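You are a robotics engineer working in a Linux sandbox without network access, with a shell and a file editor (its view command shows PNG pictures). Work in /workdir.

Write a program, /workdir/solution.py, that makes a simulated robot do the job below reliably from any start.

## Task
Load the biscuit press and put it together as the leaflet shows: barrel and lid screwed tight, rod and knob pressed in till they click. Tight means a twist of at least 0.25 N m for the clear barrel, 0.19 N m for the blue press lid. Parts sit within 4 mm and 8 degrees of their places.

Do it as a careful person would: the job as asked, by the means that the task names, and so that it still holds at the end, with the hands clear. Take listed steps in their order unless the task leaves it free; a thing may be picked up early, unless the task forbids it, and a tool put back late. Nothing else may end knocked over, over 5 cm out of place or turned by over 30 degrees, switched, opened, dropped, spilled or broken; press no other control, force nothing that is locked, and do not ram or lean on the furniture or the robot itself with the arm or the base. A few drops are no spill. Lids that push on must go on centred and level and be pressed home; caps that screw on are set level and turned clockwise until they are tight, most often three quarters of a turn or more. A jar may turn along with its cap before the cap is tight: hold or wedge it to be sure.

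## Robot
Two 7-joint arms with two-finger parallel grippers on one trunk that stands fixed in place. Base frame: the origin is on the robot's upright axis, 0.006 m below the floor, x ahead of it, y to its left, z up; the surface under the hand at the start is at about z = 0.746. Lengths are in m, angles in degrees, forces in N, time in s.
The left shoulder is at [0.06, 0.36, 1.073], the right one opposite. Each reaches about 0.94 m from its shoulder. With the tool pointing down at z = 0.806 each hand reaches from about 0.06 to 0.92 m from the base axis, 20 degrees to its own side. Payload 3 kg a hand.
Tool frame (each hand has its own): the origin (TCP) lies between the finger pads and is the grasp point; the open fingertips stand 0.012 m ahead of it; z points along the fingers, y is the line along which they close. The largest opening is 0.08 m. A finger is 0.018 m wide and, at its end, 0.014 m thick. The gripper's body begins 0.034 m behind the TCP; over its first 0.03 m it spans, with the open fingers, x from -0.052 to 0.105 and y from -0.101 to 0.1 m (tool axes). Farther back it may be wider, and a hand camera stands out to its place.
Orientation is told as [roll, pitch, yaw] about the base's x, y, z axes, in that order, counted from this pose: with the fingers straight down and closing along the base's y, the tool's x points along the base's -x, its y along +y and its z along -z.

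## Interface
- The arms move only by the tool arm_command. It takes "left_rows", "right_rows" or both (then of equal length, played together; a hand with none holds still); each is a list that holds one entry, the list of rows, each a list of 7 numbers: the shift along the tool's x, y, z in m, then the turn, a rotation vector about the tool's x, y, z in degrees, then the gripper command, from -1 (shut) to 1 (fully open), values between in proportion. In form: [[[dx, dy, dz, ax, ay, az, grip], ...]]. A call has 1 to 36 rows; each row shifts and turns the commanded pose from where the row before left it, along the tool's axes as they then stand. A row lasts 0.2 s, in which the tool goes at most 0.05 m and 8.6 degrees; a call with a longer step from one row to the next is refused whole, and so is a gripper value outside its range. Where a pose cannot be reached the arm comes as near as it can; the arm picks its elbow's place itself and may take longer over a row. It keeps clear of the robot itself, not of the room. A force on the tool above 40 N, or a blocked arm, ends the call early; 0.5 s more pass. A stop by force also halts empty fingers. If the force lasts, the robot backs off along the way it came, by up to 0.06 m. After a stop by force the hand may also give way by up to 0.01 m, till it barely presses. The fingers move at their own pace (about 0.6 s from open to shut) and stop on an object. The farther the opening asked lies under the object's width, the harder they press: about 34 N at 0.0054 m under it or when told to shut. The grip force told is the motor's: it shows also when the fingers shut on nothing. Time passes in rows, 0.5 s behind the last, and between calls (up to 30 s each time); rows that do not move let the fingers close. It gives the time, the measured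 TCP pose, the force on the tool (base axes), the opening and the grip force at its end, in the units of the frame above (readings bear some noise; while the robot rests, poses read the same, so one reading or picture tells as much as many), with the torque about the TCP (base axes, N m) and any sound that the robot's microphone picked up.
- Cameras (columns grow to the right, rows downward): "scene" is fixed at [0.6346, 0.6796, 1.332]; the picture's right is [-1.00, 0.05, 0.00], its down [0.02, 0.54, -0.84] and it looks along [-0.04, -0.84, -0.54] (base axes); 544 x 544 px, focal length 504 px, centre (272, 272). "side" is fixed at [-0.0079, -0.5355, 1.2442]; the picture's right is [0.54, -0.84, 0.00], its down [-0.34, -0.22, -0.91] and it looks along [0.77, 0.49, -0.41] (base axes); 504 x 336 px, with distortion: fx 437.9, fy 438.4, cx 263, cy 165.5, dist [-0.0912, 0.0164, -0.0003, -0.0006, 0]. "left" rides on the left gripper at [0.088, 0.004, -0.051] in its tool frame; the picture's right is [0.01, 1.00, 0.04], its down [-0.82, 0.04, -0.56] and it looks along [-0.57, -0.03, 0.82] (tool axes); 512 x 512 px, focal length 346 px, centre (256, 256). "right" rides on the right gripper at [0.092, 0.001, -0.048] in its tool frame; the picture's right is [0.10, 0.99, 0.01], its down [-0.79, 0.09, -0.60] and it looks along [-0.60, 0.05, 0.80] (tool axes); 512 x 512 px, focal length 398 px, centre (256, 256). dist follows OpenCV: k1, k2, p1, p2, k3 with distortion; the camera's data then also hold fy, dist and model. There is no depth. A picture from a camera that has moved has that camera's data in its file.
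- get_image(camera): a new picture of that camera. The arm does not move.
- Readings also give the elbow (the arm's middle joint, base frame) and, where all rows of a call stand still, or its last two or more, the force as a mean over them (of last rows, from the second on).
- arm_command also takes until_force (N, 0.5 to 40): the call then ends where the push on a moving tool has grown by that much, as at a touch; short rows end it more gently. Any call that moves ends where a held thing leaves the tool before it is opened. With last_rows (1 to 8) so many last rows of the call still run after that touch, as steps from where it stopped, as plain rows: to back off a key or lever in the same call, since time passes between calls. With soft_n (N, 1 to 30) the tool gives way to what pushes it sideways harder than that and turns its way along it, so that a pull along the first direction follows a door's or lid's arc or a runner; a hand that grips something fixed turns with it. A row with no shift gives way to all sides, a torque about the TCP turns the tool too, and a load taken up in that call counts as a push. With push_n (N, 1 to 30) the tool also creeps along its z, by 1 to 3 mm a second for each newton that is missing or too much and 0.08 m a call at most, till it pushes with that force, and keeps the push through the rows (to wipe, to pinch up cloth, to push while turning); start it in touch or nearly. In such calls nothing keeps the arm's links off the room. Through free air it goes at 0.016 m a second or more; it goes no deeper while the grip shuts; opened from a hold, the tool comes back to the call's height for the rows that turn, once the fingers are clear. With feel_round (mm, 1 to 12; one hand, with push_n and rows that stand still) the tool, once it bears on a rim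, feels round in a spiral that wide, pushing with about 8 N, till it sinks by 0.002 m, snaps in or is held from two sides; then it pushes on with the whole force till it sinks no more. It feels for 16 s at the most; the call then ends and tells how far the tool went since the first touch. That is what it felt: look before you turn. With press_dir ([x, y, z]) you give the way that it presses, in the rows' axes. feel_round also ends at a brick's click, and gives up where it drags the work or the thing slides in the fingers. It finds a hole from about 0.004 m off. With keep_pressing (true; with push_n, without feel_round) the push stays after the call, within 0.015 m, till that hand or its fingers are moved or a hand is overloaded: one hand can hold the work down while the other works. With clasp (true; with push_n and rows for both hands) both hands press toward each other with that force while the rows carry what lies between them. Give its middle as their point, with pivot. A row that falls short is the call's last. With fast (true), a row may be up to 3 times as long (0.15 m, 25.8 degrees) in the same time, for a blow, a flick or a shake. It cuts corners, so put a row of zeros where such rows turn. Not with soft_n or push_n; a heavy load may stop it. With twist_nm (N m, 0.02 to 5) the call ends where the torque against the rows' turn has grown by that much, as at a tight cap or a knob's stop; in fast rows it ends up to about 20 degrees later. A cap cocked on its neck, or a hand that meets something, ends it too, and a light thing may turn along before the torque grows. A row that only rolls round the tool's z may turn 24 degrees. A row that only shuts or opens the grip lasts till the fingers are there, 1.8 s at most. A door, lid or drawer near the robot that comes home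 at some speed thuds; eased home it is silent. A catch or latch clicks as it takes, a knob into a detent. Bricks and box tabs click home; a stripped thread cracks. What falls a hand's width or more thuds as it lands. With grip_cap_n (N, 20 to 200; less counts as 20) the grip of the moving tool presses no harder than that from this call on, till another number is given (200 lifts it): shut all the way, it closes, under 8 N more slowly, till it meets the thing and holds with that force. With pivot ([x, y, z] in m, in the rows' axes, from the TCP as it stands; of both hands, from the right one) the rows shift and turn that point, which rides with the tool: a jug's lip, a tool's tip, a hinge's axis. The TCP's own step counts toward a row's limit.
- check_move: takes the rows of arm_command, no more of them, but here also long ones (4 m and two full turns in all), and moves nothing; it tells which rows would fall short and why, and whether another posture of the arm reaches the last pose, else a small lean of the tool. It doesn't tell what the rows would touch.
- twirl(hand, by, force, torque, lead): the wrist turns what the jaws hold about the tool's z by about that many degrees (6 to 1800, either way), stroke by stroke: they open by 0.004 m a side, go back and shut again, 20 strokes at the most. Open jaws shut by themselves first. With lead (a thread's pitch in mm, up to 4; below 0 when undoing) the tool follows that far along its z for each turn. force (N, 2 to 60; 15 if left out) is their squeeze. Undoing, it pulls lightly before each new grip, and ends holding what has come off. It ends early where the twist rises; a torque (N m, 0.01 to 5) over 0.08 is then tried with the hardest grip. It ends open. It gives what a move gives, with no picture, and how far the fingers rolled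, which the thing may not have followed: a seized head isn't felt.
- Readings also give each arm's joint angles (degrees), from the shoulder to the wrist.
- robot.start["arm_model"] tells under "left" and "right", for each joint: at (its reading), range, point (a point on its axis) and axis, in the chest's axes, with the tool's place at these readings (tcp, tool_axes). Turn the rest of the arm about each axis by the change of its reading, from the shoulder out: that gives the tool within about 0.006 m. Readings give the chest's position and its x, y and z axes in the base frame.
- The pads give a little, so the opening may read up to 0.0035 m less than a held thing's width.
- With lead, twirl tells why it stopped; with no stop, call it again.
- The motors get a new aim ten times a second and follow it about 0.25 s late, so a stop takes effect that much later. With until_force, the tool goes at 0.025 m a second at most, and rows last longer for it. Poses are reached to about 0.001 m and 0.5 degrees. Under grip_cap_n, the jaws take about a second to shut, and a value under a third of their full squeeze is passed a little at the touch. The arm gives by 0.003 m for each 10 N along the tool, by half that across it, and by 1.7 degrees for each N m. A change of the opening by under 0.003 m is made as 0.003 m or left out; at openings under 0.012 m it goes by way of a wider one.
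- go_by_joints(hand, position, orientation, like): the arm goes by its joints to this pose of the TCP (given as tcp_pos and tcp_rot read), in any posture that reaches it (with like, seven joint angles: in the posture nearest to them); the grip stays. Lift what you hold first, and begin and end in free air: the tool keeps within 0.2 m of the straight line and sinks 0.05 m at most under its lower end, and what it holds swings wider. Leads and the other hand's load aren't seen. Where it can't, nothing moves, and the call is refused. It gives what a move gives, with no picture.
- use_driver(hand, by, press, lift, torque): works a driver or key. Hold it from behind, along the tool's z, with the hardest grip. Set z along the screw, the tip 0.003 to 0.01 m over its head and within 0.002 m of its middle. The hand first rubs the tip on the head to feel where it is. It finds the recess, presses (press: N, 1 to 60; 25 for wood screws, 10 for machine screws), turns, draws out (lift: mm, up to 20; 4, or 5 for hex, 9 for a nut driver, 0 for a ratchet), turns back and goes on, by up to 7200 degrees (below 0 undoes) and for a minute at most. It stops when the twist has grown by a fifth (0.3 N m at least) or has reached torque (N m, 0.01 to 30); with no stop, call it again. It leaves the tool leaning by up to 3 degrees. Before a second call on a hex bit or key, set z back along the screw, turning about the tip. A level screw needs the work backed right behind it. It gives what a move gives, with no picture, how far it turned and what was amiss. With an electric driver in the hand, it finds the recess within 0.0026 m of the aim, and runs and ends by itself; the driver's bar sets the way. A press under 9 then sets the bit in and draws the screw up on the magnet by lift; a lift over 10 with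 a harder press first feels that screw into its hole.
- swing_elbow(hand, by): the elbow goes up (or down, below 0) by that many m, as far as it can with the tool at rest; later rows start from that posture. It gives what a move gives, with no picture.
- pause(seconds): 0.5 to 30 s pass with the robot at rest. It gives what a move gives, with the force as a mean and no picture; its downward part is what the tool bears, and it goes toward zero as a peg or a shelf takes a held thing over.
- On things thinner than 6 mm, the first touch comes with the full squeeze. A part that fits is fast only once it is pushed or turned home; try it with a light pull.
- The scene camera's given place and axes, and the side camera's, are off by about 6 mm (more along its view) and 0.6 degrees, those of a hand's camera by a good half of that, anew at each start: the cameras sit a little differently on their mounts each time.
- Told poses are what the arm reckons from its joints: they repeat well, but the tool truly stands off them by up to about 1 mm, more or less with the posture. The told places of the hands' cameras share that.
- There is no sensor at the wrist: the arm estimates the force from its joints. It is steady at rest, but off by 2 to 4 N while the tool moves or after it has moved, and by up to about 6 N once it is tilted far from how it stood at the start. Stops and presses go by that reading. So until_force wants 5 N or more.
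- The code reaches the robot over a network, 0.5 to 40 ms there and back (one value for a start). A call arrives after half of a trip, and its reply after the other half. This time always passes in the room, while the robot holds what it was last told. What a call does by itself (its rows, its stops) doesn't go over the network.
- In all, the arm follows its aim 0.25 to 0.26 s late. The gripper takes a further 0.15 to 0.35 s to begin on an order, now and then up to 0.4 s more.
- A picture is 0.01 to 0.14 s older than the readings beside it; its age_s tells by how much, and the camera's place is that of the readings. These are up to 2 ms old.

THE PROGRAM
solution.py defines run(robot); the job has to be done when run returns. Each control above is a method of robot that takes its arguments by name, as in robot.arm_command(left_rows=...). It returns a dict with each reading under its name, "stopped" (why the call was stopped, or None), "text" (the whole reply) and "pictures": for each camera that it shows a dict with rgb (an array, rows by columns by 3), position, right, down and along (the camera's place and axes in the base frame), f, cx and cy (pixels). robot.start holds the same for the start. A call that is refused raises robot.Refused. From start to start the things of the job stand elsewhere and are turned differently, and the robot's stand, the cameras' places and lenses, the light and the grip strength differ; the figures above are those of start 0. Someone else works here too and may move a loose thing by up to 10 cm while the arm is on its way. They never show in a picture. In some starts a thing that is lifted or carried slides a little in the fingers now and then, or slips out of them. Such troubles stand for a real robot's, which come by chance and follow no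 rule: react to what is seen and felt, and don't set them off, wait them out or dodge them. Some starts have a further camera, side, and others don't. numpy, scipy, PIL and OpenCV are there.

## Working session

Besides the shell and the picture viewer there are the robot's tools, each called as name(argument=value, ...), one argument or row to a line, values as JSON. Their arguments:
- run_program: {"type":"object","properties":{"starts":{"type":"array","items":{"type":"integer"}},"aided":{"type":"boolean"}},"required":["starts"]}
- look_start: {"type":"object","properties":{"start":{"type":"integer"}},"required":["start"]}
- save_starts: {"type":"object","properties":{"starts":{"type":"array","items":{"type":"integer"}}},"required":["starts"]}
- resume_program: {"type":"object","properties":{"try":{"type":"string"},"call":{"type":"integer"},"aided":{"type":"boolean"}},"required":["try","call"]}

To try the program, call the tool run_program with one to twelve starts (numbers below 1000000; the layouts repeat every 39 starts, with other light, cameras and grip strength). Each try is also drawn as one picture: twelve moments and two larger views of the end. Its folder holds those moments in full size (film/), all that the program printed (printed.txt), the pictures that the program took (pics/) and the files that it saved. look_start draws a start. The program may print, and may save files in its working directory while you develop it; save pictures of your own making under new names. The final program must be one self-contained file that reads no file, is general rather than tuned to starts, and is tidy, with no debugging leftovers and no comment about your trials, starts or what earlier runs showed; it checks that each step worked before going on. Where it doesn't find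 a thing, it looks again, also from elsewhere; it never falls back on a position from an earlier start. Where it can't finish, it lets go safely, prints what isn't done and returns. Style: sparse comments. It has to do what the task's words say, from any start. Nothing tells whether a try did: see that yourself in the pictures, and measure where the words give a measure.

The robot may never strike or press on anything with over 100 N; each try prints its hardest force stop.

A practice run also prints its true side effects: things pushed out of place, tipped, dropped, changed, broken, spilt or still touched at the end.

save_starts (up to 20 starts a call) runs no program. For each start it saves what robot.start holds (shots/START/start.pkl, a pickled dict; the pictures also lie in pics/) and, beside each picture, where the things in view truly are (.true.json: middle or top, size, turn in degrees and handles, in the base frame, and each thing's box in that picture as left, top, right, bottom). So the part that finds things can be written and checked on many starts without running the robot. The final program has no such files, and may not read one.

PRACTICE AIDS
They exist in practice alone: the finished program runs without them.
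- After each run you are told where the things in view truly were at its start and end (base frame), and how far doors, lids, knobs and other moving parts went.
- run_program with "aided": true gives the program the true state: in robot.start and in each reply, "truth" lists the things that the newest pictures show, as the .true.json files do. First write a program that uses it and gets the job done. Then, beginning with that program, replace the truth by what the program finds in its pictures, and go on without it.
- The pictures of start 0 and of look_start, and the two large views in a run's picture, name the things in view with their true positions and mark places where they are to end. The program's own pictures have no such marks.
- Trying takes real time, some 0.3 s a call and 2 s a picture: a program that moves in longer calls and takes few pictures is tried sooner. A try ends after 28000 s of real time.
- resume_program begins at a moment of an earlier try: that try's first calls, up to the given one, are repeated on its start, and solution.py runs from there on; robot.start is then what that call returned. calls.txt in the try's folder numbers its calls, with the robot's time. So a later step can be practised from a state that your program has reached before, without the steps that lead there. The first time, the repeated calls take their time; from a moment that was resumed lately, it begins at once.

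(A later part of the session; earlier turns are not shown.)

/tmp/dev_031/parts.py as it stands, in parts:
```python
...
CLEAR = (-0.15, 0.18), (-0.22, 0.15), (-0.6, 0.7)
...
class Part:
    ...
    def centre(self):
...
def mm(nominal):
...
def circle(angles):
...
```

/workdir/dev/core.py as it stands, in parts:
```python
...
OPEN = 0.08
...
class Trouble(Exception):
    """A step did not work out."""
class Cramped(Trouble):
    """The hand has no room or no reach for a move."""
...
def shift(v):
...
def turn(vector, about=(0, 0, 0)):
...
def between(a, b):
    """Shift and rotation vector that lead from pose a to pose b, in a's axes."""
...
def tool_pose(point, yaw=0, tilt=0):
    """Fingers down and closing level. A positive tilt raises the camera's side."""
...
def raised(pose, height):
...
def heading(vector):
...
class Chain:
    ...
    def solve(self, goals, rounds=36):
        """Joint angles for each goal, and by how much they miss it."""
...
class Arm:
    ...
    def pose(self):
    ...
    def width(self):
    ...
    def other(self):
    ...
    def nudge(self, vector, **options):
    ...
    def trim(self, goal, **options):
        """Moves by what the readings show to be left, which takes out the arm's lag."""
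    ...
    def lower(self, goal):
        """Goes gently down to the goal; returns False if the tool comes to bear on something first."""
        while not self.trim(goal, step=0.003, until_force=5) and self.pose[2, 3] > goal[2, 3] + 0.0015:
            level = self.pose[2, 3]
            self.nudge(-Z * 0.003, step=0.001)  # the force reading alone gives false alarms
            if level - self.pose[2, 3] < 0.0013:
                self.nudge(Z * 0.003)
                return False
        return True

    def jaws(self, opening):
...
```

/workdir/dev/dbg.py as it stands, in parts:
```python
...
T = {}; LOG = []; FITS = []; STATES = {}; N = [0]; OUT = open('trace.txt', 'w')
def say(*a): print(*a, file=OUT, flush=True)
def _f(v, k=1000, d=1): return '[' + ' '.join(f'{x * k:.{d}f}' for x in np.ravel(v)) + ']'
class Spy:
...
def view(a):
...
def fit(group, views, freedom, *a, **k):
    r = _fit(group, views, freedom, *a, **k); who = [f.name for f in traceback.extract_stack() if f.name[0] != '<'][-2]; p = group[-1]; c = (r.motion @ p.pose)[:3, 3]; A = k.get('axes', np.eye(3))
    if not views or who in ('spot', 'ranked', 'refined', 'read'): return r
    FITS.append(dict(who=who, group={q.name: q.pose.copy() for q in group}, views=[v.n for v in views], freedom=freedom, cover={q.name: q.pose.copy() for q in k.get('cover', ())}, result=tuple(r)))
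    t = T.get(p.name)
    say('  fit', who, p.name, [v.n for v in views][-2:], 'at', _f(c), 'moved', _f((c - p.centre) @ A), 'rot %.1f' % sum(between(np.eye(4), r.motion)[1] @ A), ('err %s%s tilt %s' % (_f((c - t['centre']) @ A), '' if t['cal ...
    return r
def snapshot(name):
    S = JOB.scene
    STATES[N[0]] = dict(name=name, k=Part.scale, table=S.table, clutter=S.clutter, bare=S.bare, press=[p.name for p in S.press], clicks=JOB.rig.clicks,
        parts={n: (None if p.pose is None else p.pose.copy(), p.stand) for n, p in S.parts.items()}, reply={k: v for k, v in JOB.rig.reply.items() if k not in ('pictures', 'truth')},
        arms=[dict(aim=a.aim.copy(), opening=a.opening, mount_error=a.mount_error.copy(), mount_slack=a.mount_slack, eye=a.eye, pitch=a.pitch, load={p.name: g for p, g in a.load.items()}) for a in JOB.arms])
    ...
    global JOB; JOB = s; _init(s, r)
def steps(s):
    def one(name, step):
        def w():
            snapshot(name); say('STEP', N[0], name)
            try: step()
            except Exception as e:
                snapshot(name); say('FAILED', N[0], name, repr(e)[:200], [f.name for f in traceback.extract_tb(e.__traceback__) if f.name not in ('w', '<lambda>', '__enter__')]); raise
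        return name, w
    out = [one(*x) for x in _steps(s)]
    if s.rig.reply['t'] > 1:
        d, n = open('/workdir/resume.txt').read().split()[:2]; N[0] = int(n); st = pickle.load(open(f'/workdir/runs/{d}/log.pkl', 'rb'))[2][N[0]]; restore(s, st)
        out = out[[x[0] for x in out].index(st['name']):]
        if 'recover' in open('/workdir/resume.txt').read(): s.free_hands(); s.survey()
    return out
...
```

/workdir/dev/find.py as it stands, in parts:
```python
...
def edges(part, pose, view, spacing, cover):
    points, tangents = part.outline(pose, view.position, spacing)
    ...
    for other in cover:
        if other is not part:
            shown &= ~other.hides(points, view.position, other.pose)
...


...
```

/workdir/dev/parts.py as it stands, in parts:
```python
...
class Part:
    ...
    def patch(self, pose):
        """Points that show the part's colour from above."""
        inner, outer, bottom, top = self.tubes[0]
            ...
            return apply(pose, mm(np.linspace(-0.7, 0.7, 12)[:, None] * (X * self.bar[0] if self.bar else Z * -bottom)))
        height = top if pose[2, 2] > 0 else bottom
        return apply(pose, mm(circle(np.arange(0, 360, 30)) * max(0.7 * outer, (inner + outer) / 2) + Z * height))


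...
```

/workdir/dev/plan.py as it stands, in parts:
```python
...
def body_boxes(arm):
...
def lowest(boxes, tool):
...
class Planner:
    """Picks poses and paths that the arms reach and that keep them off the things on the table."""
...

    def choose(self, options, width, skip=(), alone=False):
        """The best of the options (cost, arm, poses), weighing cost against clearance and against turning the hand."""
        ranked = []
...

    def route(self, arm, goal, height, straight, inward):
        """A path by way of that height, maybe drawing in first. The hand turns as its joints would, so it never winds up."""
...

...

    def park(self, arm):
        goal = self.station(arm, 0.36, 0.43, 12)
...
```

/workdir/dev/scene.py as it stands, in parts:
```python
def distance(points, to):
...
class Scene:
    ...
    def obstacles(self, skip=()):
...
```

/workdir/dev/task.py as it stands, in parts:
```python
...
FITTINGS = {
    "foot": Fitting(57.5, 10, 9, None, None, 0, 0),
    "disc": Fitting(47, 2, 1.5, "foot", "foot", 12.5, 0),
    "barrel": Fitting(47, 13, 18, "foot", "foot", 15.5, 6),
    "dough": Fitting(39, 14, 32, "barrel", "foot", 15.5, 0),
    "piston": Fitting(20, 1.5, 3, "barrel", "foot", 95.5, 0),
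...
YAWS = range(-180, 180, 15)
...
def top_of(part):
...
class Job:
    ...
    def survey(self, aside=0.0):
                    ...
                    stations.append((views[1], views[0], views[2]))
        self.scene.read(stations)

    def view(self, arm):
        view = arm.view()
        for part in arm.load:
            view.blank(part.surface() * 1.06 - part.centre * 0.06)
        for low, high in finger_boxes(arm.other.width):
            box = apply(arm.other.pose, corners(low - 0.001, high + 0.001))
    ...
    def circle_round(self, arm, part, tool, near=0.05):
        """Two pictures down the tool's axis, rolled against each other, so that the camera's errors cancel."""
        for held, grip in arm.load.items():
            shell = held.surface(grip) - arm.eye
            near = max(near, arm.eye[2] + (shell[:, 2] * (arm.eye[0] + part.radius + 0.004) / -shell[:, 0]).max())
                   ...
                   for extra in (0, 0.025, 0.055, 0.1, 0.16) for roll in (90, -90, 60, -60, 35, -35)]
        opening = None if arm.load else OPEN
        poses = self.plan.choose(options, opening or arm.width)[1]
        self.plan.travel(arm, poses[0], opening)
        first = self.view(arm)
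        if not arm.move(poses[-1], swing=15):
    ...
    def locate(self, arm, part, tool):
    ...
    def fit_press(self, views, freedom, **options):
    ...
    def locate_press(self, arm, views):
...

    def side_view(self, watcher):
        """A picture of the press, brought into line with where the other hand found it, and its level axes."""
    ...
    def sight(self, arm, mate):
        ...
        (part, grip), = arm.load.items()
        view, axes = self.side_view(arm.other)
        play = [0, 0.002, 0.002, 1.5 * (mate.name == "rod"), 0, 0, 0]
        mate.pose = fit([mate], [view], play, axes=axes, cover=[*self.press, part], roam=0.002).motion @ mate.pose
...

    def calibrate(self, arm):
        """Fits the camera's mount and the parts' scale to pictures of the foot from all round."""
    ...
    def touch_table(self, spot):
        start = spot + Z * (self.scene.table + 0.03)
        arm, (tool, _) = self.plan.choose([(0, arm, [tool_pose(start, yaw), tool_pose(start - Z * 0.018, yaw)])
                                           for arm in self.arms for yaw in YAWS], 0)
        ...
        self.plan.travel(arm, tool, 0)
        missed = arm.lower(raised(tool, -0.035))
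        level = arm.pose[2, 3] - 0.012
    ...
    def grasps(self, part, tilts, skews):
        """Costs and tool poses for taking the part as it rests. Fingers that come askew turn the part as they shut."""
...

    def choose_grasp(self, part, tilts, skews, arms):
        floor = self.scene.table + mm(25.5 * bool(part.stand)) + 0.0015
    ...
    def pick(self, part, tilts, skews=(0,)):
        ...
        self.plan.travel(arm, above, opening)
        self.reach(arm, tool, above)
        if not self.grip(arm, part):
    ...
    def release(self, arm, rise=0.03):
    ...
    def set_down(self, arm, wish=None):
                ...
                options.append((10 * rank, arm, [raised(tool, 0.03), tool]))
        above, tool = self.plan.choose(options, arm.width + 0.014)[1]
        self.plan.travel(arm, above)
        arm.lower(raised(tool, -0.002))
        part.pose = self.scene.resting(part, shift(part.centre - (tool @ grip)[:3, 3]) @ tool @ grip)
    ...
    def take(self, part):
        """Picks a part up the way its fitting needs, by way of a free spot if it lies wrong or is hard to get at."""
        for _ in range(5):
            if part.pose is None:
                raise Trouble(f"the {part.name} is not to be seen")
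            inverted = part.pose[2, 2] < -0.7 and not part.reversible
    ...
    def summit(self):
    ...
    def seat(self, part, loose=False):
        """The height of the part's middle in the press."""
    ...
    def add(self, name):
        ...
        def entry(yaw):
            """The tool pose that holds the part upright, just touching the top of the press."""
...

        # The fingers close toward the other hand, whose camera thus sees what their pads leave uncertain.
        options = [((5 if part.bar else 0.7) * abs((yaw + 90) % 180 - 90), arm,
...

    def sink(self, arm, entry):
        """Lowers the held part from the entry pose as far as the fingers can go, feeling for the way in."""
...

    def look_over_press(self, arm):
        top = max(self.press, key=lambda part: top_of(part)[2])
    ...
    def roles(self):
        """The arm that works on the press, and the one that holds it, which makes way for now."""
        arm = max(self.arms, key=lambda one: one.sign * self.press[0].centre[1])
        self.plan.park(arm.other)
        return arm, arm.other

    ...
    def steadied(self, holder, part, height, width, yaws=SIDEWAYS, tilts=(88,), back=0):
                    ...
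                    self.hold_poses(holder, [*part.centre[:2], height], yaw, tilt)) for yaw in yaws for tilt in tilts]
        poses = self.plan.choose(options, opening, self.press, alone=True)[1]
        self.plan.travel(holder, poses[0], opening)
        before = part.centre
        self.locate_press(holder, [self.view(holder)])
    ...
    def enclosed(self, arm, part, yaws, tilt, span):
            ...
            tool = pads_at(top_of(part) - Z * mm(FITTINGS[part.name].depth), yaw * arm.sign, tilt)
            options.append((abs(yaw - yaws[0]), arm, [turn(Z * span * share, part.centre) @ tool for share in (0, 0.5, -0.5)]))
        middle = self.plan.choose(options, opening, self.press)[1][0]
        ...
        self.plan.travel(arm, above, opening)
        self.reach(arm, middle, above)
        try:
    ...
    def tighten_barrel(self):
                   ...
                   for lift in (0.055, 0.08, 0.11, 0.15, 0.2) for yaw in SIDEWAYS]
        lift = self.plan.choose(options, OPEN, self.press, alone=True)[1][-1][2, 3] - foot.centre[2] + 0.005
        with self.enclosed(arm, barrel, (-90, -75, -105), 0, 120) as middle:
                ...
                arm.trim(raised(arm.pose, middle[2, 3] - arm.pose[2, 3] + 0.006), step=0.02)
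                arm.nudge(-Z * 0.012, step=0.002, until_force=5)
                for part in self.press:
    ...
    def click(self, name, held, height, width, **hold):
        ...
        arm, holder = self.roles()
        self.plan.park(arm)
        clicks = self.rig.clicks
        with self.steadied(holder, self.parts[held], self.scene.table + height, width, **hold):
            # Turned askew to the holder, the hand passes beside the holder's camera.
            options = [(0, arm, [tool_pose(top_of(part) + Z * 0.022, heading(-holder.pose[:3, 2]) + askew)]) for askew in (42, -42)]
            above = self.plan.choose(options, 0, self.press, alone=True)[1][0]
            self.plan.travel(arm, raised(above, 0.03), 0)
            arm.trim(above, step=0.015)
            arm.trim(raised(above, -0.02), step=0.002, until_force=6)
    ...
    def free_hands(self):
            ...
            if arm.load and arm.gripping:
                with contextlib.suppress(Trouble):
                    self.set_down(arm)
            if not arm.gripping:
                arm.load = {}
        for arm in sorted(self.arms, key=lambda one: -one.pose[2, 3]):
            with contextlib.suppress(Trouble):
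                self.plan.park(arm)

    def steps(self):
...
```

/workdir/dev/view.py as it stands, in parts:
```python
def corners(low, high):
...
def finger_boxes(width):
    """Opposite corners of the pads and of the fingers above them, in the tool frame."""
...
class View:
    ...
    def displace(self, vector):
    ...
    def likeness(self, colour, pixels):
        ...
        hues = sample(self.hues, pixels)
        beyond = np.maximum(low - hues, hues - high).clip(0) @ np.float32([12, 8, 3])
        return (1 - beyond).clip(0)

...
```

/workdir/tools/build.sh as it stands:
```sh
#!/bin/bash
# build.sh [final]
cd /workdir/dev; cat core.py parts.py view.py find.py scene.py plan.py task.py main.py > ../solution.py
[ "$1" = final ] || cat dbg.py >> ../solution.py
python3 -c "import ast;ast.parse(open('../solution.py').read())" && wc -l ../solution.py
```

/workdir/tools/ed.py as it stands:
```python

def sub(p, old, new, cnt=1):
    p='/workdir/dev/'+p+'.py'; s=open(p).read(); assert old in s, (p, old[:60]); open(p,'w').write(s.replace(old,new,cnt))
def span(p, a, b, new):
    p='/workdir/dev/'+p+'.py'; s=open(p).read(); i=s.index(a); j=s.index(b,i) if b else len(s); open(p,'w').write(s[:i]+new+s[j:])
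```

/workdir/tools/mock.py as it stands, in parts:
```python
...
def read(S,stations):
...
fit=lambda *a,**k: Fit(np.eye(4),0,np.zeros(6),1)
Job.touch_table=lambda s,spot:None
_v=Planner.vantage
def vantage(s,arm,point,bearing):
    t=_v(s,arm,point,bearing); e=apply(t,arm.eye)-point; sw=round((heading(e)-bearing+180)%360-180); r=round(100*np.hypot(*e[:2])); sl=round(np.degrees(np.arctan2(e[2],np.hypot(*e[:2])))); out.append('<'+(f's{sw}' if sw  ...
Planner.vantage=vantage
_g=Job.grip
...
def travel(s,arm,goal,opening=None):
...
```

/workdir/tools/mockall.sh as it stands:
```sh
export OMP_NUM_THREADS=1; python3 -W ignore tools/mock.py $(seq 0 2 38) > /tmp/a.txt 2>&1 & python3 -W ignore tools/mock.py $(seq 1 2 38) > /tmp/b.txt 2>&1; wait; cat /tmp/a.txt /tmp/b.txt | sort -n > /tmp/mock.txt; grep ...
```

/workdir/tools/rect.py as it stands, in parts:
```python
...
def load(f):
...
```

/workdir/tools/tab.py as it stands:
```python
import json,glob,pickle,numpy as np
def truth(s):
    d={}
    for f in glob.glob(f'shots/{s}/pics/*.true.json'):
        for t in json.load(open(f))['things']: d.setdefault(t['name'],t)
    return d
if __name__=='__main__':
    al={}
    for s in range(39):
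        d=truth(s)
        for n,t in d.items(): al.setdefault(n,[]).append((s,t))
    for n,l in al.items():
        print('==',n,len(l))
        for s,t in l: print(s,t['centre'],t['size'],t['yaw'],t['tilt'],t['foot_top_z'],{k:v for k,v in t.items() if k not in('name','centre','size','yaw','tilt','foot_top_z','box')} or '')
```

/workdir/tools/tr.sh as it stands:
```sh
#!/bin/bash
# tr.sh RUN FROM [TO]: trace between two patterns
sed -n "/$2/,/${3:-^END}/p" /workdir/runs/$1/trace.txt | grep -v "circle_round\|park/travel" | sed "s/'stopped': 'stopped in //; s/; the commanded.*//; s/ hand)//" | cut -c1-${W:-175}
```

View /tmp/v.png

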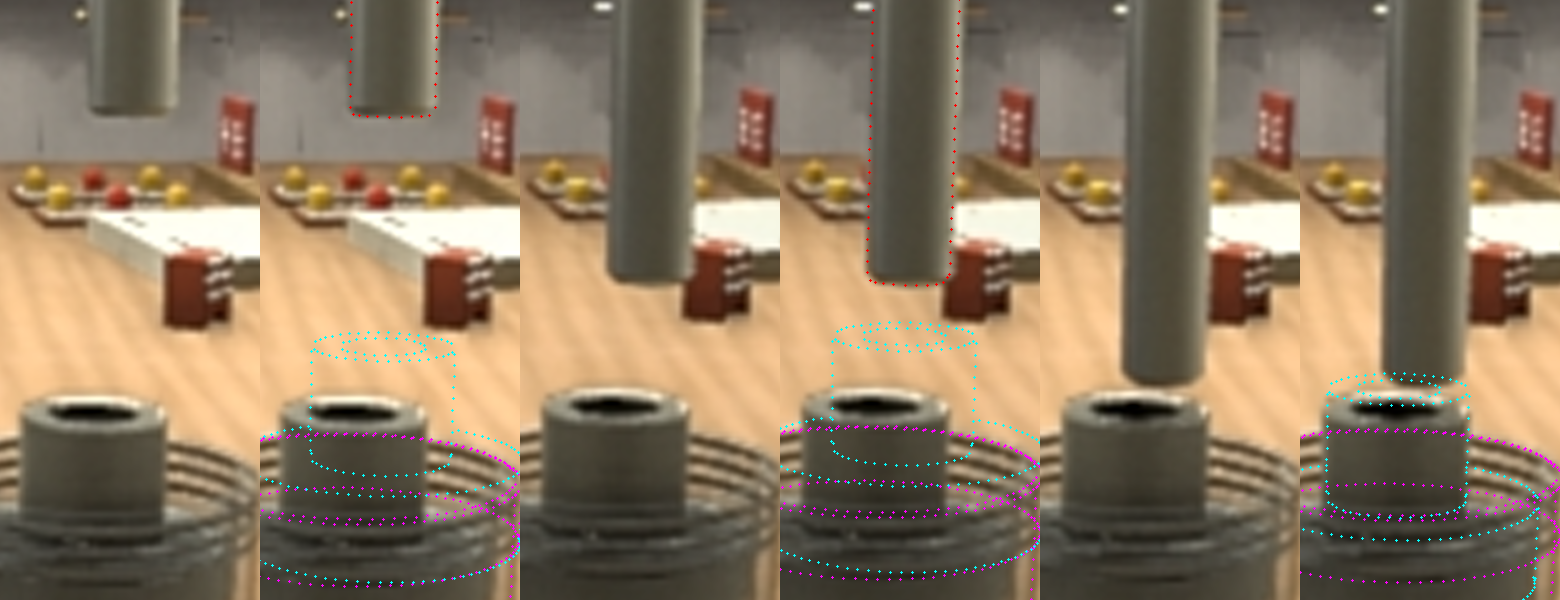

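```bash
cd /workdir
cat > /tmp/e.py <<'E'
exec(open('/workdir/tools/ed.py').read())
sub('core','step=0.003, until_force=5','step=0.002, until_force=5')
span('plan','    def choose(','    def route(','''    def rank(self, options, width, skip=(), alone=False):
        """The feasible options (cost, arm, poses), best first, weighing cost against clearance and against turning the hand."""
        ranked = []
        for arm in {option[1] for option in options}:
            own = [option for option in options if option[1] is arm]
            rooms, joints = self.room(arm, [poses for _, _, poses in own], width, skip, alone)
            strains = (np.abs(joints[:, 4:] - [0, 90, -45]) - [45, 80, 125]).clip(0) @ [0.3, 0.6, 0.5]
            for (cost, _, poses), room, strain in zip(own, rooms.reshape(len(own), -1).min(1), strains.reshape(len(own), -1).max(1)):
                if room > 0:
                    turning = np.linalg.norm(between(arm.pose, poses[0])[1])
                    crossing = max(0, -arm.sign * poses[0][1, 3])
                    ranked.append((cost + strain + 0.3 / (room + 0.003) + 0.03 * turning + 100 * crossing, arm, poses))
        if not ranked:
            raise Cramped("there is no room for the hand")
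        return [option[1:] for option in sorted(ranked, key=lambda option: option[0])]

    def go(self, options, width, skip=(), alone=False):
        """Travels to the first pose of the best option that there is a way to; empty fingers take that width."""
        for arm, poses in self.rank(options, width, skip, alone)[:12]:
            with contextlib.suppress(Cramped):
                self.travel(arm, poses[0], None if arm.load else width)
                return arm, poses
        raise Cramped("there is no free way for the hand")

''')
span('plan','    def vantage(','    def park(','''    def watch(self, arm, point, bearing):
        """Puts the camera where it sees the point from the side, from about that bearing."""
        things = self.scene.obstacles([*self.scene.press, *arm.other.load])
        options = []
        for swing, reach, slope in itertools.product(range(-24, 25, 12), (0.24, 0.28, 0.33), (12, 19, 27)):
            eye = point + reach * (circle(bearing + swing) + Z * np.tan(np.radians(slope)))
            tool = tool_pose((0, 0, 0), bearing + swing + 180, slope + arm.pitch - 85)
            hidden = distance(things, np.linspace(point, eye, 20)[3:]).min() < 0.025
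            options.append((abs(swing) + 300 * reach + slope + 60 * hidden, arm, [shift(eye - tool[:3, :3] @ arm.eye) @ tool]))
        self.go(options, OPEN)

''')
sub('view','''        beyond = np.maximum(low - hues, hues - high).clip(0) @ np.float32([12, 8, 3])
''','''        from_above = self.axes[2, 2] < -0.55  # the sides of things lie in shade
        beyond = np.maximum(low - hues, hues - high).clip(0) @ np.float32([12, 8, 3 * from_above])
''')
sub('find','        if other is not part:','        if other is not part and other.colour is not CLEAR:')
sub('parts','''        height = top if pose[2, 2] > 0 else bottom
''','''        height = (top + bottom) / 2 + np.sign(pose[2, 2]) * max(0, (top - bottom) / 2 - 3)
''')
sub('parts',"Points that show the part's colour from above.","Points that show the part's colour.")
span('task','''        opening = None if arm.load else OPEN''','''        first = self.view(arm)''','''        poses = self.plan.go(options, OPEN)[1]
''')
span('task','''        for held, grip in arm.load.items():
            shell''','''        aimed =''','')
span('task','''        for part in arm.load:
            view.blank''','''        for low, high in finger_boxes(arm.other''','')
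span('task','    def side_view(','    def calibrate','''    def side_view(self, watcher, view):
        """Shifts the view into line with the press, which takes out the error of the camera's place."""
        axes = turn(Z * heading(self.press[0].centre - view.position))[:3, :3]
        view.displace(-self.fit_press([view], [0, 0.002, 0.002, 0, 0, 0, 0], axes=axes, roam=0.003)[:3, 3])
        return view

    def side_views(self, watcher, point, bearings):
        views = []
        for bearing in bearings:
            self.plan.watch(watcher, point, bearing)
            views.append(self.view(watcher))
        self.locate_press(watcher, views)
        return [self.side_view(watcher, view) for view in views]

    def sight(self, arm, mate, views):
        """Measures how the held part really stands to its mate; it may have slid or turned in the fingers."""
        (part, grip), = arm.load.items()
        lean = 1.5 * (mate.name == "rod")
        mate.pose = fit([mate], views, [0.002, 0.002, 0.002, lean, lean, 0, 0], cover=self.press, roam=0.003).motion @ mate.pose
        trials = []
        for slide, pitch in itertools.product((0, 0.007, 0.014, 0.021), (0, 12, -12)):
            part.pose = raised(arm.pose @ turn(Y * pitch) @ grip, -slide)
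            result = fit([part], views, [0.005, 0.002, 0.005, 0.5, 4, 0.5, 0], axes=arm.pose[:3, :3], roam=0.005)
            trials.append((result.score - 2 * slide - 0.002 * abs(pitch), result.motion @ part.pose))
        score, part.pose = max(trials, key=lambda trial: trial[0])
        if score < 0.15:
            raise Trouble(f"the {part.name} is not to be seen in the fingers")
        arm.load = {part: np.linalg.solve(arm.pose, part.pose)}

''')
span('task','''        arm, (tool, _) = self.plan.choose([(0, arm, [tool_pose(start''','''        missed =''','''        options = [(0, arm, [tool_pose(start, yaw), tool_pose(start - Z * 0.018, yaw)]) for arm in self.arms for yaw in YAWS]
        arm, (tool, _) = self.plan.go(options, 0)
''')
sub('task','''        self.scene.read(stations)
''','''        self.plan.park(arm)
        self.scene.read(stations)
''')
span('task','    def choose_grasp(','''        self.reach(arm, tool, above)''','''    def choose_grasp(self, part, tilts, skews, arms, decide):
        floor = self.scene.table + mm(25.5 * bool(part.stand)) + 0.0015
        for margin in (0.016 + 0.0005 * max(skews), 0.007):
            opening = min(OPEN, mm(FITTINGS[part.name].width) + margin)
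            options = []
            for cost, tool in self.grasps(part, tilts, skews):
                tips = lowest(finger_boxes(opening), tool)
                poses = [raised(tool, top_of(part)[2] + 0.012 - tips), raised(tool, max(0, floor - tips))]
                options += [(cost + 2000 * max(0, floor - tips), arm, poses) for arm in arms]
            with contextlib.suppress(Cramped):
                return decide(options, opening, [part])
        raise Cramped(f"there is no room to take the {part.name}")

    def pick(self, part, tilts, skews=(0,)):
        arm, (_, tool) = self.choose_grasp(part, tilts, skews, self.arms, self.plan.rank)[0]
        self.locate(arm, part, tool)
        arm, (above, tool) = self.choose_grasp(part, tilts, skews, [arm], self.plan.go)
        opening = arm.opening
''')
sub('task','''        above, tool = self.plan.choose(options, arm.width + 0.014)[1]
        self.plan.travel(arm, above)
''','''        tool = self.plan.go(options, arm.width + 0.014)[1][1]
''')
sub('task','''        for _ in range(5):
            if part.pose is None''','''        for _ in range(5):
            self.withdraw()
            if part.pose is None''')
span('task','''        # The fingers close toward''','''    def sink(''','''        # The handle goes crosswise to the hand that will steady the rod.
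        options = [((5 if part.bar else 0.7) * abs((yaw + 90) % 180 - 90), arm, [raised(entry(yaw), 0.03)]) for yaw in YAWS]
        yaw = heading(self.plan.go(options, arm.width)[1][0][:3, 1]) - 90
        bearings = watcher.sign * np.array([50, 90, 130])
        self.sight(arm, mate, self.side_views(watcher, top_of(mate), bearings))
        for height in (0.008, 0.004):
            arm.trim(raised(entry(yaw), height), step=0.008)
        self.sink(arm, entry(yaw))
        self.release(arm, 0.01)
        part.pose = shift([*mate.centre[:2], self.seat(part, True)]) @ turn(Z * heading(part.pose[:3, 0]))
        arm.nudge(Z * (max(self.summit(), top_of(part)[2]) + 0.05 - arm.pose[2, 3]), step=0.015)
        arm.jaws(OPEN)
        self.check(part, [self.view(arm)] if name == "disc" else self.side_views(watcher, part.centre, bearings[::-1]))
        self.press.append(part)

''')
span('task','''        view, axes = self.side_view(arm.other)
        return fit([piston]''','    def look_over_press','''        view = self.side_view(arm.other, self.view(arm.other))
        return fit([piston], [view], [0.001, 0.001, 0.005, 0, 0, 0, 0], cover=arm.load).motion[2, 3] > -0.002

    def check(self, part, views):
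        lean = 1.5 * (part.name == "rod")
        result = fit([part], views, [0.002, 0.002, 0.002, lean, lean, 10 * part.directed, 0], cover=self.press, roam=0.003)
        if part.name in ("piston", "rod"):
            part.pose = result.motion @ part.pose
        return result

''')
sub('task','''        arm = max(self.arms, key=lambda one: one.sign * self.press[0].centre[1])
        self.plan.park(arm.other)
''','''        self.withdraw()
        arm = max(self.arms, key=lambda one: one.sign * self.press[0].centre[1])
''')
sub('task',', and the one that holds it, which makes way for now.',', and the one that holds it.')
sub('task','''        poses = self.plan.choose(options, opening, self.press, alone=True)[1]
        self.plan.travel(holder, poses[0], opening)
''','''        poses = self.plan.go(options, opening, self.press, alone=True)[1]
''')
span('task','''            options.append((abs(yaw - yaws[0]), arm, [turn(Z * span''','''        self.reach(arm, middle, above)''','''            above = raised(tool, max(0.035, self.summit() - tool[2, 3] - 0.015))
            options.append((abs(yaw - yaws[0]), arm, [above, *[turn(Z * span * share, part.centre) @ tool for share in (0, 0.5, -0.5)]]))
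        above, middle = self.plan.go(options, opening, self.press)[1][:2]
''')
sub('task','self.plan.choose(options, OPEN, self.press, alone=True)[1][-1]','self.plan.rank(options, OPEN, self.press, alone=True)[0][1][-1]')
sub('task','''        self.plan.park(arm)
        clicks''','''        clicks''')
span('task','''            options = [(0, arm, [tool_pose(top_of(part) + Z * 0.022''','''            arm.trim(above, step=0.015)''','''            tools = [tool_pose(top_of(part) + Z * 0.022, heading(-holder.pose[:3, 2]) + askew) for askew in (42, -42)]
            above = self.plan.go([(0, arm, [raised(tool, 0.03), tool]) for tool in tools], 0, self.press, alone=True)[1][1]
''')
span('task','''        for arm in sorted(self.arms, key=lambda one: -one.pose''','    def steps','''        with contextlib.suppress(Trouble):
            self.withdraw()

    def withdraw(self):
        for arm in sorted(self.arms, key=lambda one: -one.sign * one.pose[1, 3]):
            self.plan.park(arm)

''')
sub('dbg','''    t = T.get(p.name)
''','''    t = T.get(p.name)
    if who == 'sight' and p not in JOB.press:
        TRIALS.append('%.2f' % r.score)
        if len(TRIALS) == 12: say('   trials', *TRIALS); TRIALS.clear()
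        if len(TRIALS) != 1: return r
    if who == 'fit_press' and len(views) == 1 and 'axes' in k: say('   side', views[0].n, _f((c - p.centre) @ A), '%.2f' % r.score); return r
''')
sub('dbg','T = {};','T = {}; TRIALS = [];')
sub('dbg',"[v.n for v in views][-2:], 'at', _f(c), ","[v.n for v in views][-3:], ")
E
python3 /tmp/e.py; python3 - <<'E'
s=open('/workdir/tools/mock.py').read()
s=s.replace("_v=Planner.vantage","_v=Planner.watch").replace("t=_v(s,arm,point,bearing); e","_v(s,arm,point,bearing); t=arm.pose; e").replace("Planner.vantage=vantage","Planner.watch=vantage").replace("+(f'b{abs(bearing):.0f}' if abs(abs(bearing)-90)>1 else '')","")
open('/workdir/tools/mock.py','w').write(s)
E
grep -n "choose(" dev/*.py; bash tools/mockall.sh | tail -20; grep -o "<[^>]*>" /tmp/mock.txt | sort | uniq -c | sort -rn | head -30 | tr '\n' ' '; head -2 /tmp/mock.txt
```

```text
  File "/workdir/tools/mock.py", line 37, in vantage
  File "/workdir/tools/mock.py", line 61, in <module>
  File "dev/plan.py", line 125, in watch
  File "dev/task.py", line 110, in side_views
  File "dev/task.py", line 294, in add
  File "dev/task.py", line 532, in <lambda>
ValueError: zero-size array to reduction operation minimum which has no identity
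    2 right [340 -95 874   0 -22  50] [ 423 -426 1090    0   24    0] .!!!...........................
2 [0.43 0.01] fooR(3) disL <> <> <e27> FAIL[set in the barrel: there is no free way for the hand @['withdraw', 'park', 'travel']] | 140s 79c 56p cpu6
    3 right [ 365 -136  874    0  -25   50] [ 426 -428 1093    0   21    0] ..!!!..........................
3 [ 0.46 -0.03] fooR disL <> <> <e27> FAIL[set in the barrel: there is no free way for the hand @['withdraw', 'park', 'travel']] | 137s 79c 56p cpu5
8 [0.4  0.09] fooR(4) disL <s12> <> <e27> barL45 barL <> <> <e27> <s-12e27> <r33> <r33> screw25 screw12 douL <> <> <e27> <s-12e27> <r33> <r33> pisL <> <> <e27> <e27> <r28> <r28> rodL <> <> <e27> <e27> <> <> lidR43 <r28> <> <s-24e2
    9 right [ 392 -181  886    0  -28   50] [ 434 -428 1095    0   18    0] ..!!!.........................
9 [ 0.48 -0.08] fooL(4) disL <> <> <e27> FAIL[set in the barrel: there is no free way for the hand @['withdraw', 'park', 'travel']] | 137s 79c 56p cpu5
    11 left [496  60 835   0  88 100] [ 428  435 1097    0   18    0] ..xxxx................................
11 [ 0.51 -0.03] fooL disL <> <r28> <e27> barL45 barL <> <> <e27> <r33> <r33> <r33> screw25 screw9 FAIL[load the dough: there is no free way for the hand @['withdraw', 'park', 'travel']] | 243s 134c 69p cpu10
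    17 right [358 -89 869   0 -22  50] [ 421 -429 1088    0   24    0] ..!............................
17 [0.45 0.02] fooR40(4) disL <s-12> <> <e27> FAIL[set in the barrel: there is no free way for the hand @['withdraw', 'park', 'travel']] | 142s 79c 56p cpu5
    21 left [ 391  122 1042    0  -26  -50] [390 122 960   0 -34 -50] .............!!.
    457 <>     141 <e27>     112 <r28>      92 <e19>      75 <r33>      28 <r33e27>      16 <s-12>      11 <s12r28>      11 <s12>      11 <s-24r33>      10 <s-24r33e27>      10 <r28e19>       8 <s12r33>       5 <s24r33>       5 <r28e27>       4 <s-12e27>       3 <s12r33e27>       3 <s12r33e19>       3 <s-12r33e27>       3 <s-12r33>       2 <s12r28e27>       2 <s-24r28>       2 <s-12r28e27>       2 <s-12r28>       1 <s-24e27>       1 <s-12r28e19>       1 <s-12e19>       1 <r33e19>       1 <module>       1 <lambda>                                 ~~~~~~~~^^^^^^^^
                          ~~~~~~~~~~~~~~~^^^^^^^^^^^^^^^^^^^^^^^^^^^^^^^^^
```

```bash
cd /workdir && cat > /tmp/e.py <<'E'
exec(open('/workdir/tools/ed.py').read())
sub('task','[50, 90, 130]','[35, 72, 110]')
span('task','''        for arm in sorted(self.arms, key=lambda one: -one.sign''','    def steps','''        upper, lower = sorted(self.arms, key=lambda one: -one.pose[2, 3])
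        with contextlib.suppress(Cramped):
            self.plan.park(upper)
        self.plan.park(lower)
        self.plan.park(upper)

''')
sub('plan',"distance(things, np.linspace(point, eye, 20)[3:]).min()","distance(np.linspace(point, eye, 20)[3:], things).min()")
E
python3 /tmp/e.py; sed -i "s/cut -c1-230/sed 's\/<[^>]*>\/\/g; s\/  *\/ \/g' | cut -c1-230/" tools/mockall.sh; bash tools/mockall.sh | tail -20; grep -o "<[^>]*>" /tmp/mock.txt | sort | uniq -c | sort -rn | head -12 | tr -s '\n ' ' '; head -2 /tmp/mock.txt
```

```text
 4 left [ 645 102 1023 0 -43 -145] [ 541 133 1015 0 -43 -108] ..xxxxxx.............
 7 left [ 644 114 1021 0 -42 -145] [ 538 143 1012 0 -42 -108] ..xx..xx.............
 17 left [ 598 119 1026 0 -43 -145] [ 493 150 1017 0 -43 -108] ..xxxxx............
 23 right [ 650 -134 1007 0 -43 145] [ 545 -168 999 0 -43 108] ..xx..xx.............
 26 left [ 349 155 1048 0 -20 -70] [363 117 964 0 -35 -70] ...............!.
 30 left [ 642 106 1001 0 -43 -145] [ 536 135 993 0 -43 -108] ..xxxxxx...........x.
 1156 <> 383 <r28> 207 <r33> 67 <r33e27> 28 <s12> 17 <s12r28e19> 15 <e19> 14 <s12r33> 13 <r28e27> 12 <e27> 11 <r28e19> 8 <s-12r28e19> 0 [0.5 0. ] fooR-20 disL <> <r28> <r28e27> barL-25 barL <> <> <> <r33> <r33> <r33> screw25 screw10 douL <> <r28> <r28> <r33> <r33> <r33> pisR <> <> <> <r28> <r28> <r28> rodL <> <> <> <r28> <r28> <> lidR lidR43 <r33> <r28> <> <r33e27> <r33e27> <r33e27> screw9 colR <> <> <> <> <> <> hanR <> <> <> <> <> <s12r28e19> knoL10 <> <> <r28> <r28> <> <> | 689s 354c 133p cpu16
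1 [0.48 0.06] fooR-10(4) disL <> <r28e19> <> barR45(4) barR(4) <s12> <> <> <s-12r33> <r33> <r33> screw25 screw14 douL-10(4) <> <> <> <r33e27> <r33> <r33> pisL-10(3) <> <> <r28> <r28> <r28> <r28> rodL <> <> <> <> <> <> lidR43(3) <r28> <r28> <> <r33e27> <r33e27> <r33e27> screw10 colR(3) <> <> <> <> <> <> hanR-20(4) hanR <> <> <> <> <> <s12r28e19> knoR(4) <> <> <> <> <> <> | 700s 353c 133p cpu17
```

```bash
cd /workdir && cat > /tmp/e.py <<'E'
exec(open('/workdir/tools/ed.py').read())
sub('plan',"np.linspace(point, eye, 20)[3:]","np.linspace(point, eye, 20)[6:]")
sub('plan',"(0.24, 0.28, 0.33)","(0.21, 0.24, 0.28, 0.33)")
span('task','''        # The handle goes crosswise''','''        self.sight(arm, mate''','''        # The hand keeps out of the watcher's way; the handle goes crosswise to the hand that will steady the rod.
        bearings = watcher.sign * np.array([35, 72, 110])
        hand = np.concatenate([corners(*box) for box in body_boxes(arm)])
        options = [(500 * (hand @ entry(yaw)[:3, :3].T @ circle(bearings).T).max() + 5 * bool(part.bar) * abs((yaw + 90) % 180 - 90),
                    arm, [raised(entry(yaw), 0.03)]) for yaw in YAWS]
        yaw = heading(self.plan.go(options, arm.width)[1][0][:3, 1]) - 90
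''')
E
python3 /tmp/e.py; tools/build.sh;  bash tools/mockall.sh | grep FAIL | tail -20; grep -o "<[^>]*>" /tmp/mock.txt | sort | uniq -c | sort -rn | head -12 | tr -s '\n ' ' '
```

```text
1556 ../solution.py
 1844 <> 43 <e19> 42 <r28> 31 <e27> 12 <s12> 7 <s-12> 4 <s-24> 2 <s-12e19> 1 <s12e27> 1 <s-24e27> 1 <s-12e27> 1 <r28e27> 
```

run_program(
  starts=[138,139,140,141],
  aided=true,
)

```text
start 138: the program ran to its end; ended at 191 s after 158 calls; force stops 0; side effects: none; picture: runs/033_start138/film.png
truly, at the start (base frame, m): press foot middle [0.816, -0.078, 0.746], turned 21.0 degrees; star disc middle [0.583, -0.031, 0.765], turned -74.0 degrees; chilled dough log middle [0.749, -0.008, 0.772], turned -40.0 degrees; white piston middle [0.69, -0.486, 0.747], turned -96.0 degrees; red dosing collar middle [0.62, -0.334, 0.743], turned 111.0 degrees; black cross handle middle [0.483, -0.388, 0.742], turned -98.0 degrees; clear barrel middle [0.693, -0.22, 0.757], turned 16.0 degrees; piston rod middle [0.556, -0.098, 0.782], turned -169.0 degrees; blue press lid middle [0.528, -0.452, 0.746], turned -6.0 degrees; blue end knob middle [0.587, -0.255, 0.743], turned -39.0 degrees; parts holder middle [0.569, -0.062, 0.749], turned -110.0 degrees; biscuit fence middle [0.778, 0.086, 0.757], turned -83.0 degrees; biscuit fence middle [0.767, 0.179, 0.757], turned -83.0 degrees; biscuit chimney middle [0.704, 0.298, 0.752], turned -106.0 degrees; red lollipop middle [0.836, 0.074, 0.771], turned -83.0 degrees; biscuit rack middle [0.801, 0.136, 0.742], turned -83.0 degrees
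truly, at the end (base frame, m): press foot middle [0.816, -0.078, 0.746], turned 21.0 degrees; star disc middle [0.583, -0.031, 0.765], turned -74.0 degrees; chilled dough log middle [0.749, -0.008, 0.772], turned -40.0 degrees; white piston middle [0.69, -0.486, 0.747], turned -96.0 degrees; red dosing collar middle [0.62, -0.334, 0.743], turned 111.0 degrees; black cross handle middle [0.483, -0.388, 0.742], turned -98.0 degrees; clear barrel middle [0.693, -0.22, 0.757], turned 16.0 degrees; piston rod middle [0.556, -0.098, 0.782], turned -169.0 degrees; blue press lid middle [0.528, -0.452, 0.746], turned -6.0 degrees; blue end knob middle [0.587, -0.255, 0.743], turned -39.0 degrees
Could not stand the foot: there is no room to take the foot
Could not stand the foot: there is no room to take the foot
Not done: stand the foot, lay in the star disc, set in the barrel, screw the barrel tight, load the dough, put in the piston, set in the rod, click the rod home, set on the lid, screw the lid tight, slip on the collar, slip on the handle, set on the knob, click the knob home

start 139: the program ran to its end; ended at 423 s after 312 calls; force stops 0; side effects: none; picture: runs/033_start139/film.png
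truly, at the start (base frame, m): press foot middle [0.838, -0.244, 0.76], turned 78.0 degrees; star disc middle [0.645, 0.269, 0.78], turned -74.0 degrees; chilled dough log middle [0.9, 0.205, 0.787], turned -77.0 degrees; white piston middle [0.754, 0.16, 0.762], turned -67.0 degrees; red dosing collar middle [0.706, -0.089, 0.757], turned 146.0 degrees; black cross handle middle [0.604, -0.078, 0.756], turned 156.0 degrees; clear barrel middle [0.684, 0.08, 0.772], turned -163.0 degrees; piston rod middle [0.676, 0.209, 0.797], turned -38.0 degrees; blue press lid middle [0.799, -0.056, 0.761], turned 177.0 degrees; blue end knob middle [0.839, 0.067, 0.757], turned 141.0 degrees; parts holder middle [0.655, 0.242, 0.763], turned -58.0 degrees; red lollipop middle [0.807, 0.423, 0.786], turned -74.0 degrees; biscuit fence middle [0.746, 0.427, 0.772], turned -74.0 degrees; biscuit chimney middle [0.664, 0.462, 0.768], turned -118.0 degrees; biscuit tree middle [0.788, 0.49, 0.787], turned -74.0 degrees
truly, at the end (base frame, m): press foot middle [0.496, 0.0, 0.76], turned 78.0 degrees; star disc middle [0.495, -0.001, 0.761], turned -45.0 degrees; chilled dough log middle [0.9, 0.205, 0.787], turned -77.0 degrees; white piston middle [0.754, 0.16, 0.762], turned -67.0 degrees; red dosing collar middle [0.706, -0.089, 0.757], turned 146.0 degrees; black cross handle middle [0.604, -0.078, 0.756], turned 156.0 degrees; clear barrel middle [0.44, 0.245, 0.797], turned -60.0 degrees; piston rod middle [0.676, 0.209, 0.797], turned -38.0 degrees; blue press lid middle [0.799, -0.056, 0.761], turned 177.0 degrees; blue end knob middle [0.839, 0.067, 0.757], turned 141.0 degrees; biscuit chimney middle [0.664, 0.462, 0.768], turned -118.0 degrees; parts holder middle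 [0.655, 0.242, 0.763], turned -58.0 degrees; biscuit fence middle [0.721, 0.519, 0.772], turned -74.0 degrees; biscuit fence middle [0.746, 0.427, 0.772], turned -74.0 degrees
Could not set in the barrel: the barrel does not go in
Could not set in the barrel: there is no room to take the barrel
Not done: set in the barrel, screw the barrel tight, load the dough, put in the piston, set in the rod, click the rod home, set on the lid, screw the lid tight, slip on the collar, slip on the handle, set on the knob, click the knob home

start 140: the program ran to its end; ended at 1043 s after 614 calls; force stops 0; side effects: none; picture: runs/033_start140/film.png
truly, at the start (base frame, m): press foot middle [0.732, 0.354, 0.751], turned 85.0 degrees; star disc middle [0.656, 0.322, 0.77], turned -73.0 degrees; chilled dough log middle [0.74, 0.481, 0.777], turned -7.0 degrees; white piston middle [0.757, 0.26, 0.752], turned -78.0 degrees; red dosing collar middle [0.619, -0.107, 0.748], turned -52.0 degrees; black cross handle middle [0.755, 0.012, 0.747], turned 29.0 degrees; clear barrel middle [0.554, 0.121, 0.762], turned 10.0 degrees; piston rod middle [0.68, 0.258, 0.786], turned 35.0 degrees; blue press lid middle [0.778, 0.127, 0.752], turned -140.0 degrees; blue end knob middle [0.804, 0.191, 0.748], turned 73.0 degrees; parts holder middle [0.668, 0.294, 0.754], turned -71.0 degrees
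truly, at the end (base frame, m): press foot middle [0.497, -0.021, 0.751], turned 39.0 degrees; star disc middle [0.498, -0.021, 0.752], turned 106.0 degrees; chilled dough log middle [0.499, -0.021, 0.791], turned -68.0 degrees; white piston middle [0.498, -0.021, 0.842], turned -4.0 degrees; red dosing collar middle [0.498, -0.021, 0.871], turned 25.0 degrees; black cross handle middle [0.498, -0.022, 0.909], turned 0.0 degrees; clear barrel middle [0.497, -0.021, 0.8], turned -36.0 degrees; piston rod middle [0.498, -0.021, 0.883], turned -48.0 degrees; blue press lid middle [0.497, -0.021, 0.85], turned 93.0 degrees; blue end knob middle [0.498, -0.021, 0.926], turned 2.0 degrees; biscuit chimney middle [0.538, 0.639, 0.757], turned -118.0 degrees; biscuit fence middle [0.664, 0.586, 0.764], turned -74.0 degrees; parts holder middle [0.668, 0.294, 0.754], turned -71.0 degrees

start 141: the program ran to its end; ended at 768 s after 510 calls; force stops 0; side effects: none; picture: runs/033_start141/film.png
truly, at the start (base frame, m): press foot middle [0.762, -0.024, 0.747], turned 112.0 degrees; star disc middle [0.606, 0.273, 0.769], turned -45.0 degrees; chilled dough log middle [0.66, -0.113, 0.777], turned -125.0 degrees; white piston middle [0.68, -0.243, 0.749], turned -172.0 degrees; red dosing collar middle [0.497, 0.153, 0.744], turned 60.0 degrees; black cross handle middle [0.573, 0.069, 0.743], turned 78.0 degrees; clear barrel middle [0.746, 0.086, 0.76], turned 61.0 degrees; piston rod middle [0.637, 0.199, 0.787], turned -89.0 degrees; blue press lid middle [0.76, 0.189, 0.748], turned 10.0 degrees; blue end knob middle [0.451, -0.076, 0.744], turned 117.0 degrees; biscuit chimney middle [0.572, 0.435, 0.753], turned -67.0 degrees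; red lollipop middle [0.732, 0.37, 0.773], turned -92.0 degrees; biscuit fence middle [0.675, 0.392, 0.758], turned -92.0 degrees; parts holder middle [0.62, 0.239, 0.751], turned -67.0 degrees; biscuit tree middle [0.734, 0.44, 0.774], turned -92.0 degrees; biscuit fence middle [0.678, 0.488, 0.758], turned -92.0 degrees
truly, at the end (base frame, m): press foot middle [0.497, -0.009, 0.747], turned 94.0 degrees; star disc middle [0.497, -0.01, 0.749], turned -107.0 degrees; chilled dough log middle [0.495, -0.008, 0.793], turned -49.0 degrees; white piston middle [0.497, -0.009, 0.85], turned -96.0 degrees; red dosing collar middle [0.497, 0.153, 0.744], turned 60.0 degrees; black cross handle middle [0.573, 0.069, 0.743], turned 78.0 degrees; clear barrel middle [0.497, -0.009, 0.803], turned 1.0 degrees; piston rod middle [0.637, 0.199, 0.787], turned -89.0 degrees; blue press lid middle [0.76, 0.189, 0.748], turned 10.0 degrees; blue end knob middle [0.451, -0.076, 0.744], turned 117.0 degrees; biscuit chimney middle [0.572, 0.435, 0.753], turned -67.0 degrees; biscuit fence middle [0.675, 0.392, 0.758], turned -92.0 degrees; biscuit fence middle [0.678, 0.488, 0.758], turned -92.0 degrees; red lollipop middle [0.732, 0.37, 0.773], turned -92.0 degrees; parts holder middle [0.62, 0.239, 0.751], turned -67.0 degrees; biscuit tree middle [0.734, 0.44, 0.774], turned -92.0 degrees
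Could not stand the foot: the fingers missed the foot
Could not set in the rod: the fingers missed the rod
Could not set in the rod: the fingers missed the rod
Not done: set in the rod, click the rod home, set on the lid, screw the lid tight, slip on the collar, slip on the handle, set on the knob, click the knob home
```

```bash
cd /workdir && W=150 tools/tr.sh 033_start139 "set in the barrel" "FAILED" | sed 's/Tz.* w /w /' | grep -v "travel" | sed -n '8,34p'; echo; grep -B4 "fingers missed" runs/033_start141/trace.txt | grep "fit\|grip\|reach" | sed 's/Tz.* w /w /' | cut -c1-200 | head -9; grep "END\|SEAT" runs/033_start1{39,40,41}/trace.txt
```

```text
  . 155 lower/trim l 18 240 [443.9 248.7 828.4] [2 75 16] F [1 2 -1] w 45.9 35.8 !! {row 18 (left:'} 
  . 156 release/jaws l 1 241 [443.9 248.7 828.4] [2 75 16] F [1 2 -1] w 60.0 0.0  
  . 157 release/nudge l 3 242 [444.0 248.8 868.5] [2 75 16] F [3 4 -1] w 60.0 0.0  
 > pick 158 barrel 
  fit locate barrel [160, 162] moved [0.6 0.3 0.2] rot 0.0 err [0.7 0.2 0.1] tilt 0 grow 1.5% score 0.62
  . 164 reach/trim l 7 254 [440.9 248.3 836.3] [-0 0 0] F [0 1 -1] w 60.9 0.0  
  . 165 grip/jaws l 1 255 [441.0 248.6 836.3] [-0 0 0] F [1 2 -2] w 45.3 35.7  
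  . 166 pick/nudge l 3 256 [441.1 248.8 866.3] [-0 0 0] F [0 2 -3] w 45.3 35.6  
  fit fit_press foot [169, 171, 173] moved [0.1 0.3 0.0] rot 0.0 err [-0.0 0.5 0.9] tilt 0  score 0.70
   side 169 [0.0 0.5 -0.6] 0.68
   side 171 [0.0 0.4 -0.3] 0.65
   side 173 [-0.0 0.5 -0.5] 0.64
  fit sight foot [169, 171, 173] moved [0.0 -0.0 0.0] rot 0.0 err [-0.0 0.4 0.9] tilt 0  score 0.70
  fit sight barrel [169, 171, 173] moved [2.7 0.6 -0.1] rot -0.2 err [2.0 1.0 -0.1] tilt 0  score 0.54
   trials 0.54 0.39 0.43 0.38 0.44 0.36 0.20 0.35 0.17 0.16 0.19 0.28
  . 174 add/trim l 3 273 [495.8 -2.9 867.9] [0 0 -75] F [1 2 -3] w 45.3 35.6  
  . 175 add/trim l 1 274 [496.1 -2.6 865.0] [0 0 -75] F [1 2 -2] w 45.3 36.6  
  . 176 sink/trim l 1 274 [496.1 -3.3 863.0] [0 1 -75] F [0 2 -2] w 45.3 36.3  
  . 177 lower/trim l 4 276 [495.9 -3.7 861.0] [0 1 -75] F [0 3 -2] w 45.3 35.9 !! {row 3 (left: '} 
  . 178 lower/nudge l 3 277 [496.4 -3.0 861.0] [0 1 -75] F [-2 3 5] w 45.3 35.6  
  . 179 lower/nudge l 1 277 [496.3 -3.0 861.0] [0 1 -75] F [-0 2 -2] w 45.3 35.8  
  . 180 sink/nudge l 1 278 [496.2 -3.3 865.6] [0 1 -75] F [-1 2 -3] w 45.3 36.2  
  . 181 sink/trim l 1 279 [496.6 -1.8 864.4] [0 1 -75] F [-0 2 -3] w 45.3 36.5  
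  . 182 lower/trim l 4 280 [497.0 -3.2 860.9] [0 1 -75] F [-1 2 -2] w 45.3 36.3 !! {row 4 (left: '} 
  . 183 lower/nudge l 3 281 [496.9 -3.1 860.9] [0 1 -75] F [-2 3 5] w 45.3 35.5  
  . 184 lower/nudge l 1 282 [496.8 -3.1 860.9] [0 1 -75] F [-0 2 -2] w 45.3 35.9  
  . 185 sink/nudge l 1 283 [497.1 -2.9 865.6] [0 1 -75] F [-0 1 -3] w 45.3 36.2  

  . 87 reach/trim r 7 108 [762.5 -23.8 753.1] [0 -0 -30] F [-2 1 -0] w 76.8 0.0  
  . 88 grip/jaws r 1 110 [762.5 -23.8 753.4] [0 -0 -30] F [-2 1 -0] w 0.0 32.3  
  . 423 reach/trim l 8 667 [590.0 583.5 823.9] [-0 0 -0] F [-0 0 1] w 24.5 0.1  
  . 424 grip/jaws l 1 668 [590.1 583.5 823.8] [-0 0 -0] F [-1 0 1] w 0.0 32.8  
  . 505 reach/trim l 8 762 [589.5 585.0 822.8] [-0 0 0] F [0 1 0] w 24.1 0.0  
  . 506 grip/jaws l 1 763 [589.4 585.2 822.7] [0 -0 -0] F [-2 0 -2] w 0.0 30.6  
runs/033_start139/trace.txt:END t 393 k 0.9625 table 0.7488 cpu 102
runs/033_start139/trace.txt:SEAT foot [0 0 -1] disc [-1 -1 -1]
runs/033_start140/trace.txt:END t 1043 k 0.9295 table 0.7395 cpu 72
runs/033_start140/trace.txt:SEAT foot [0 0 -0] disc [1 0 -1] barrel [0 0 -0] dough [2 0 -0] piston [1 0 1] rod [1 0 -1] lid [0 0 0] collar [1 0 1] handle [1 -1 1] knob [1 0 -0]
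runs/033_start141/trace.txt:END t 768 k 1.0484 table 0.7347 cpu 122
runs/033_start141/trace.txt:SEAT foot [0 0 -1] disc [0 -1 -0] barrel [0 0 -0]180 dough [-2 1 0] piston [0 0 0]
```

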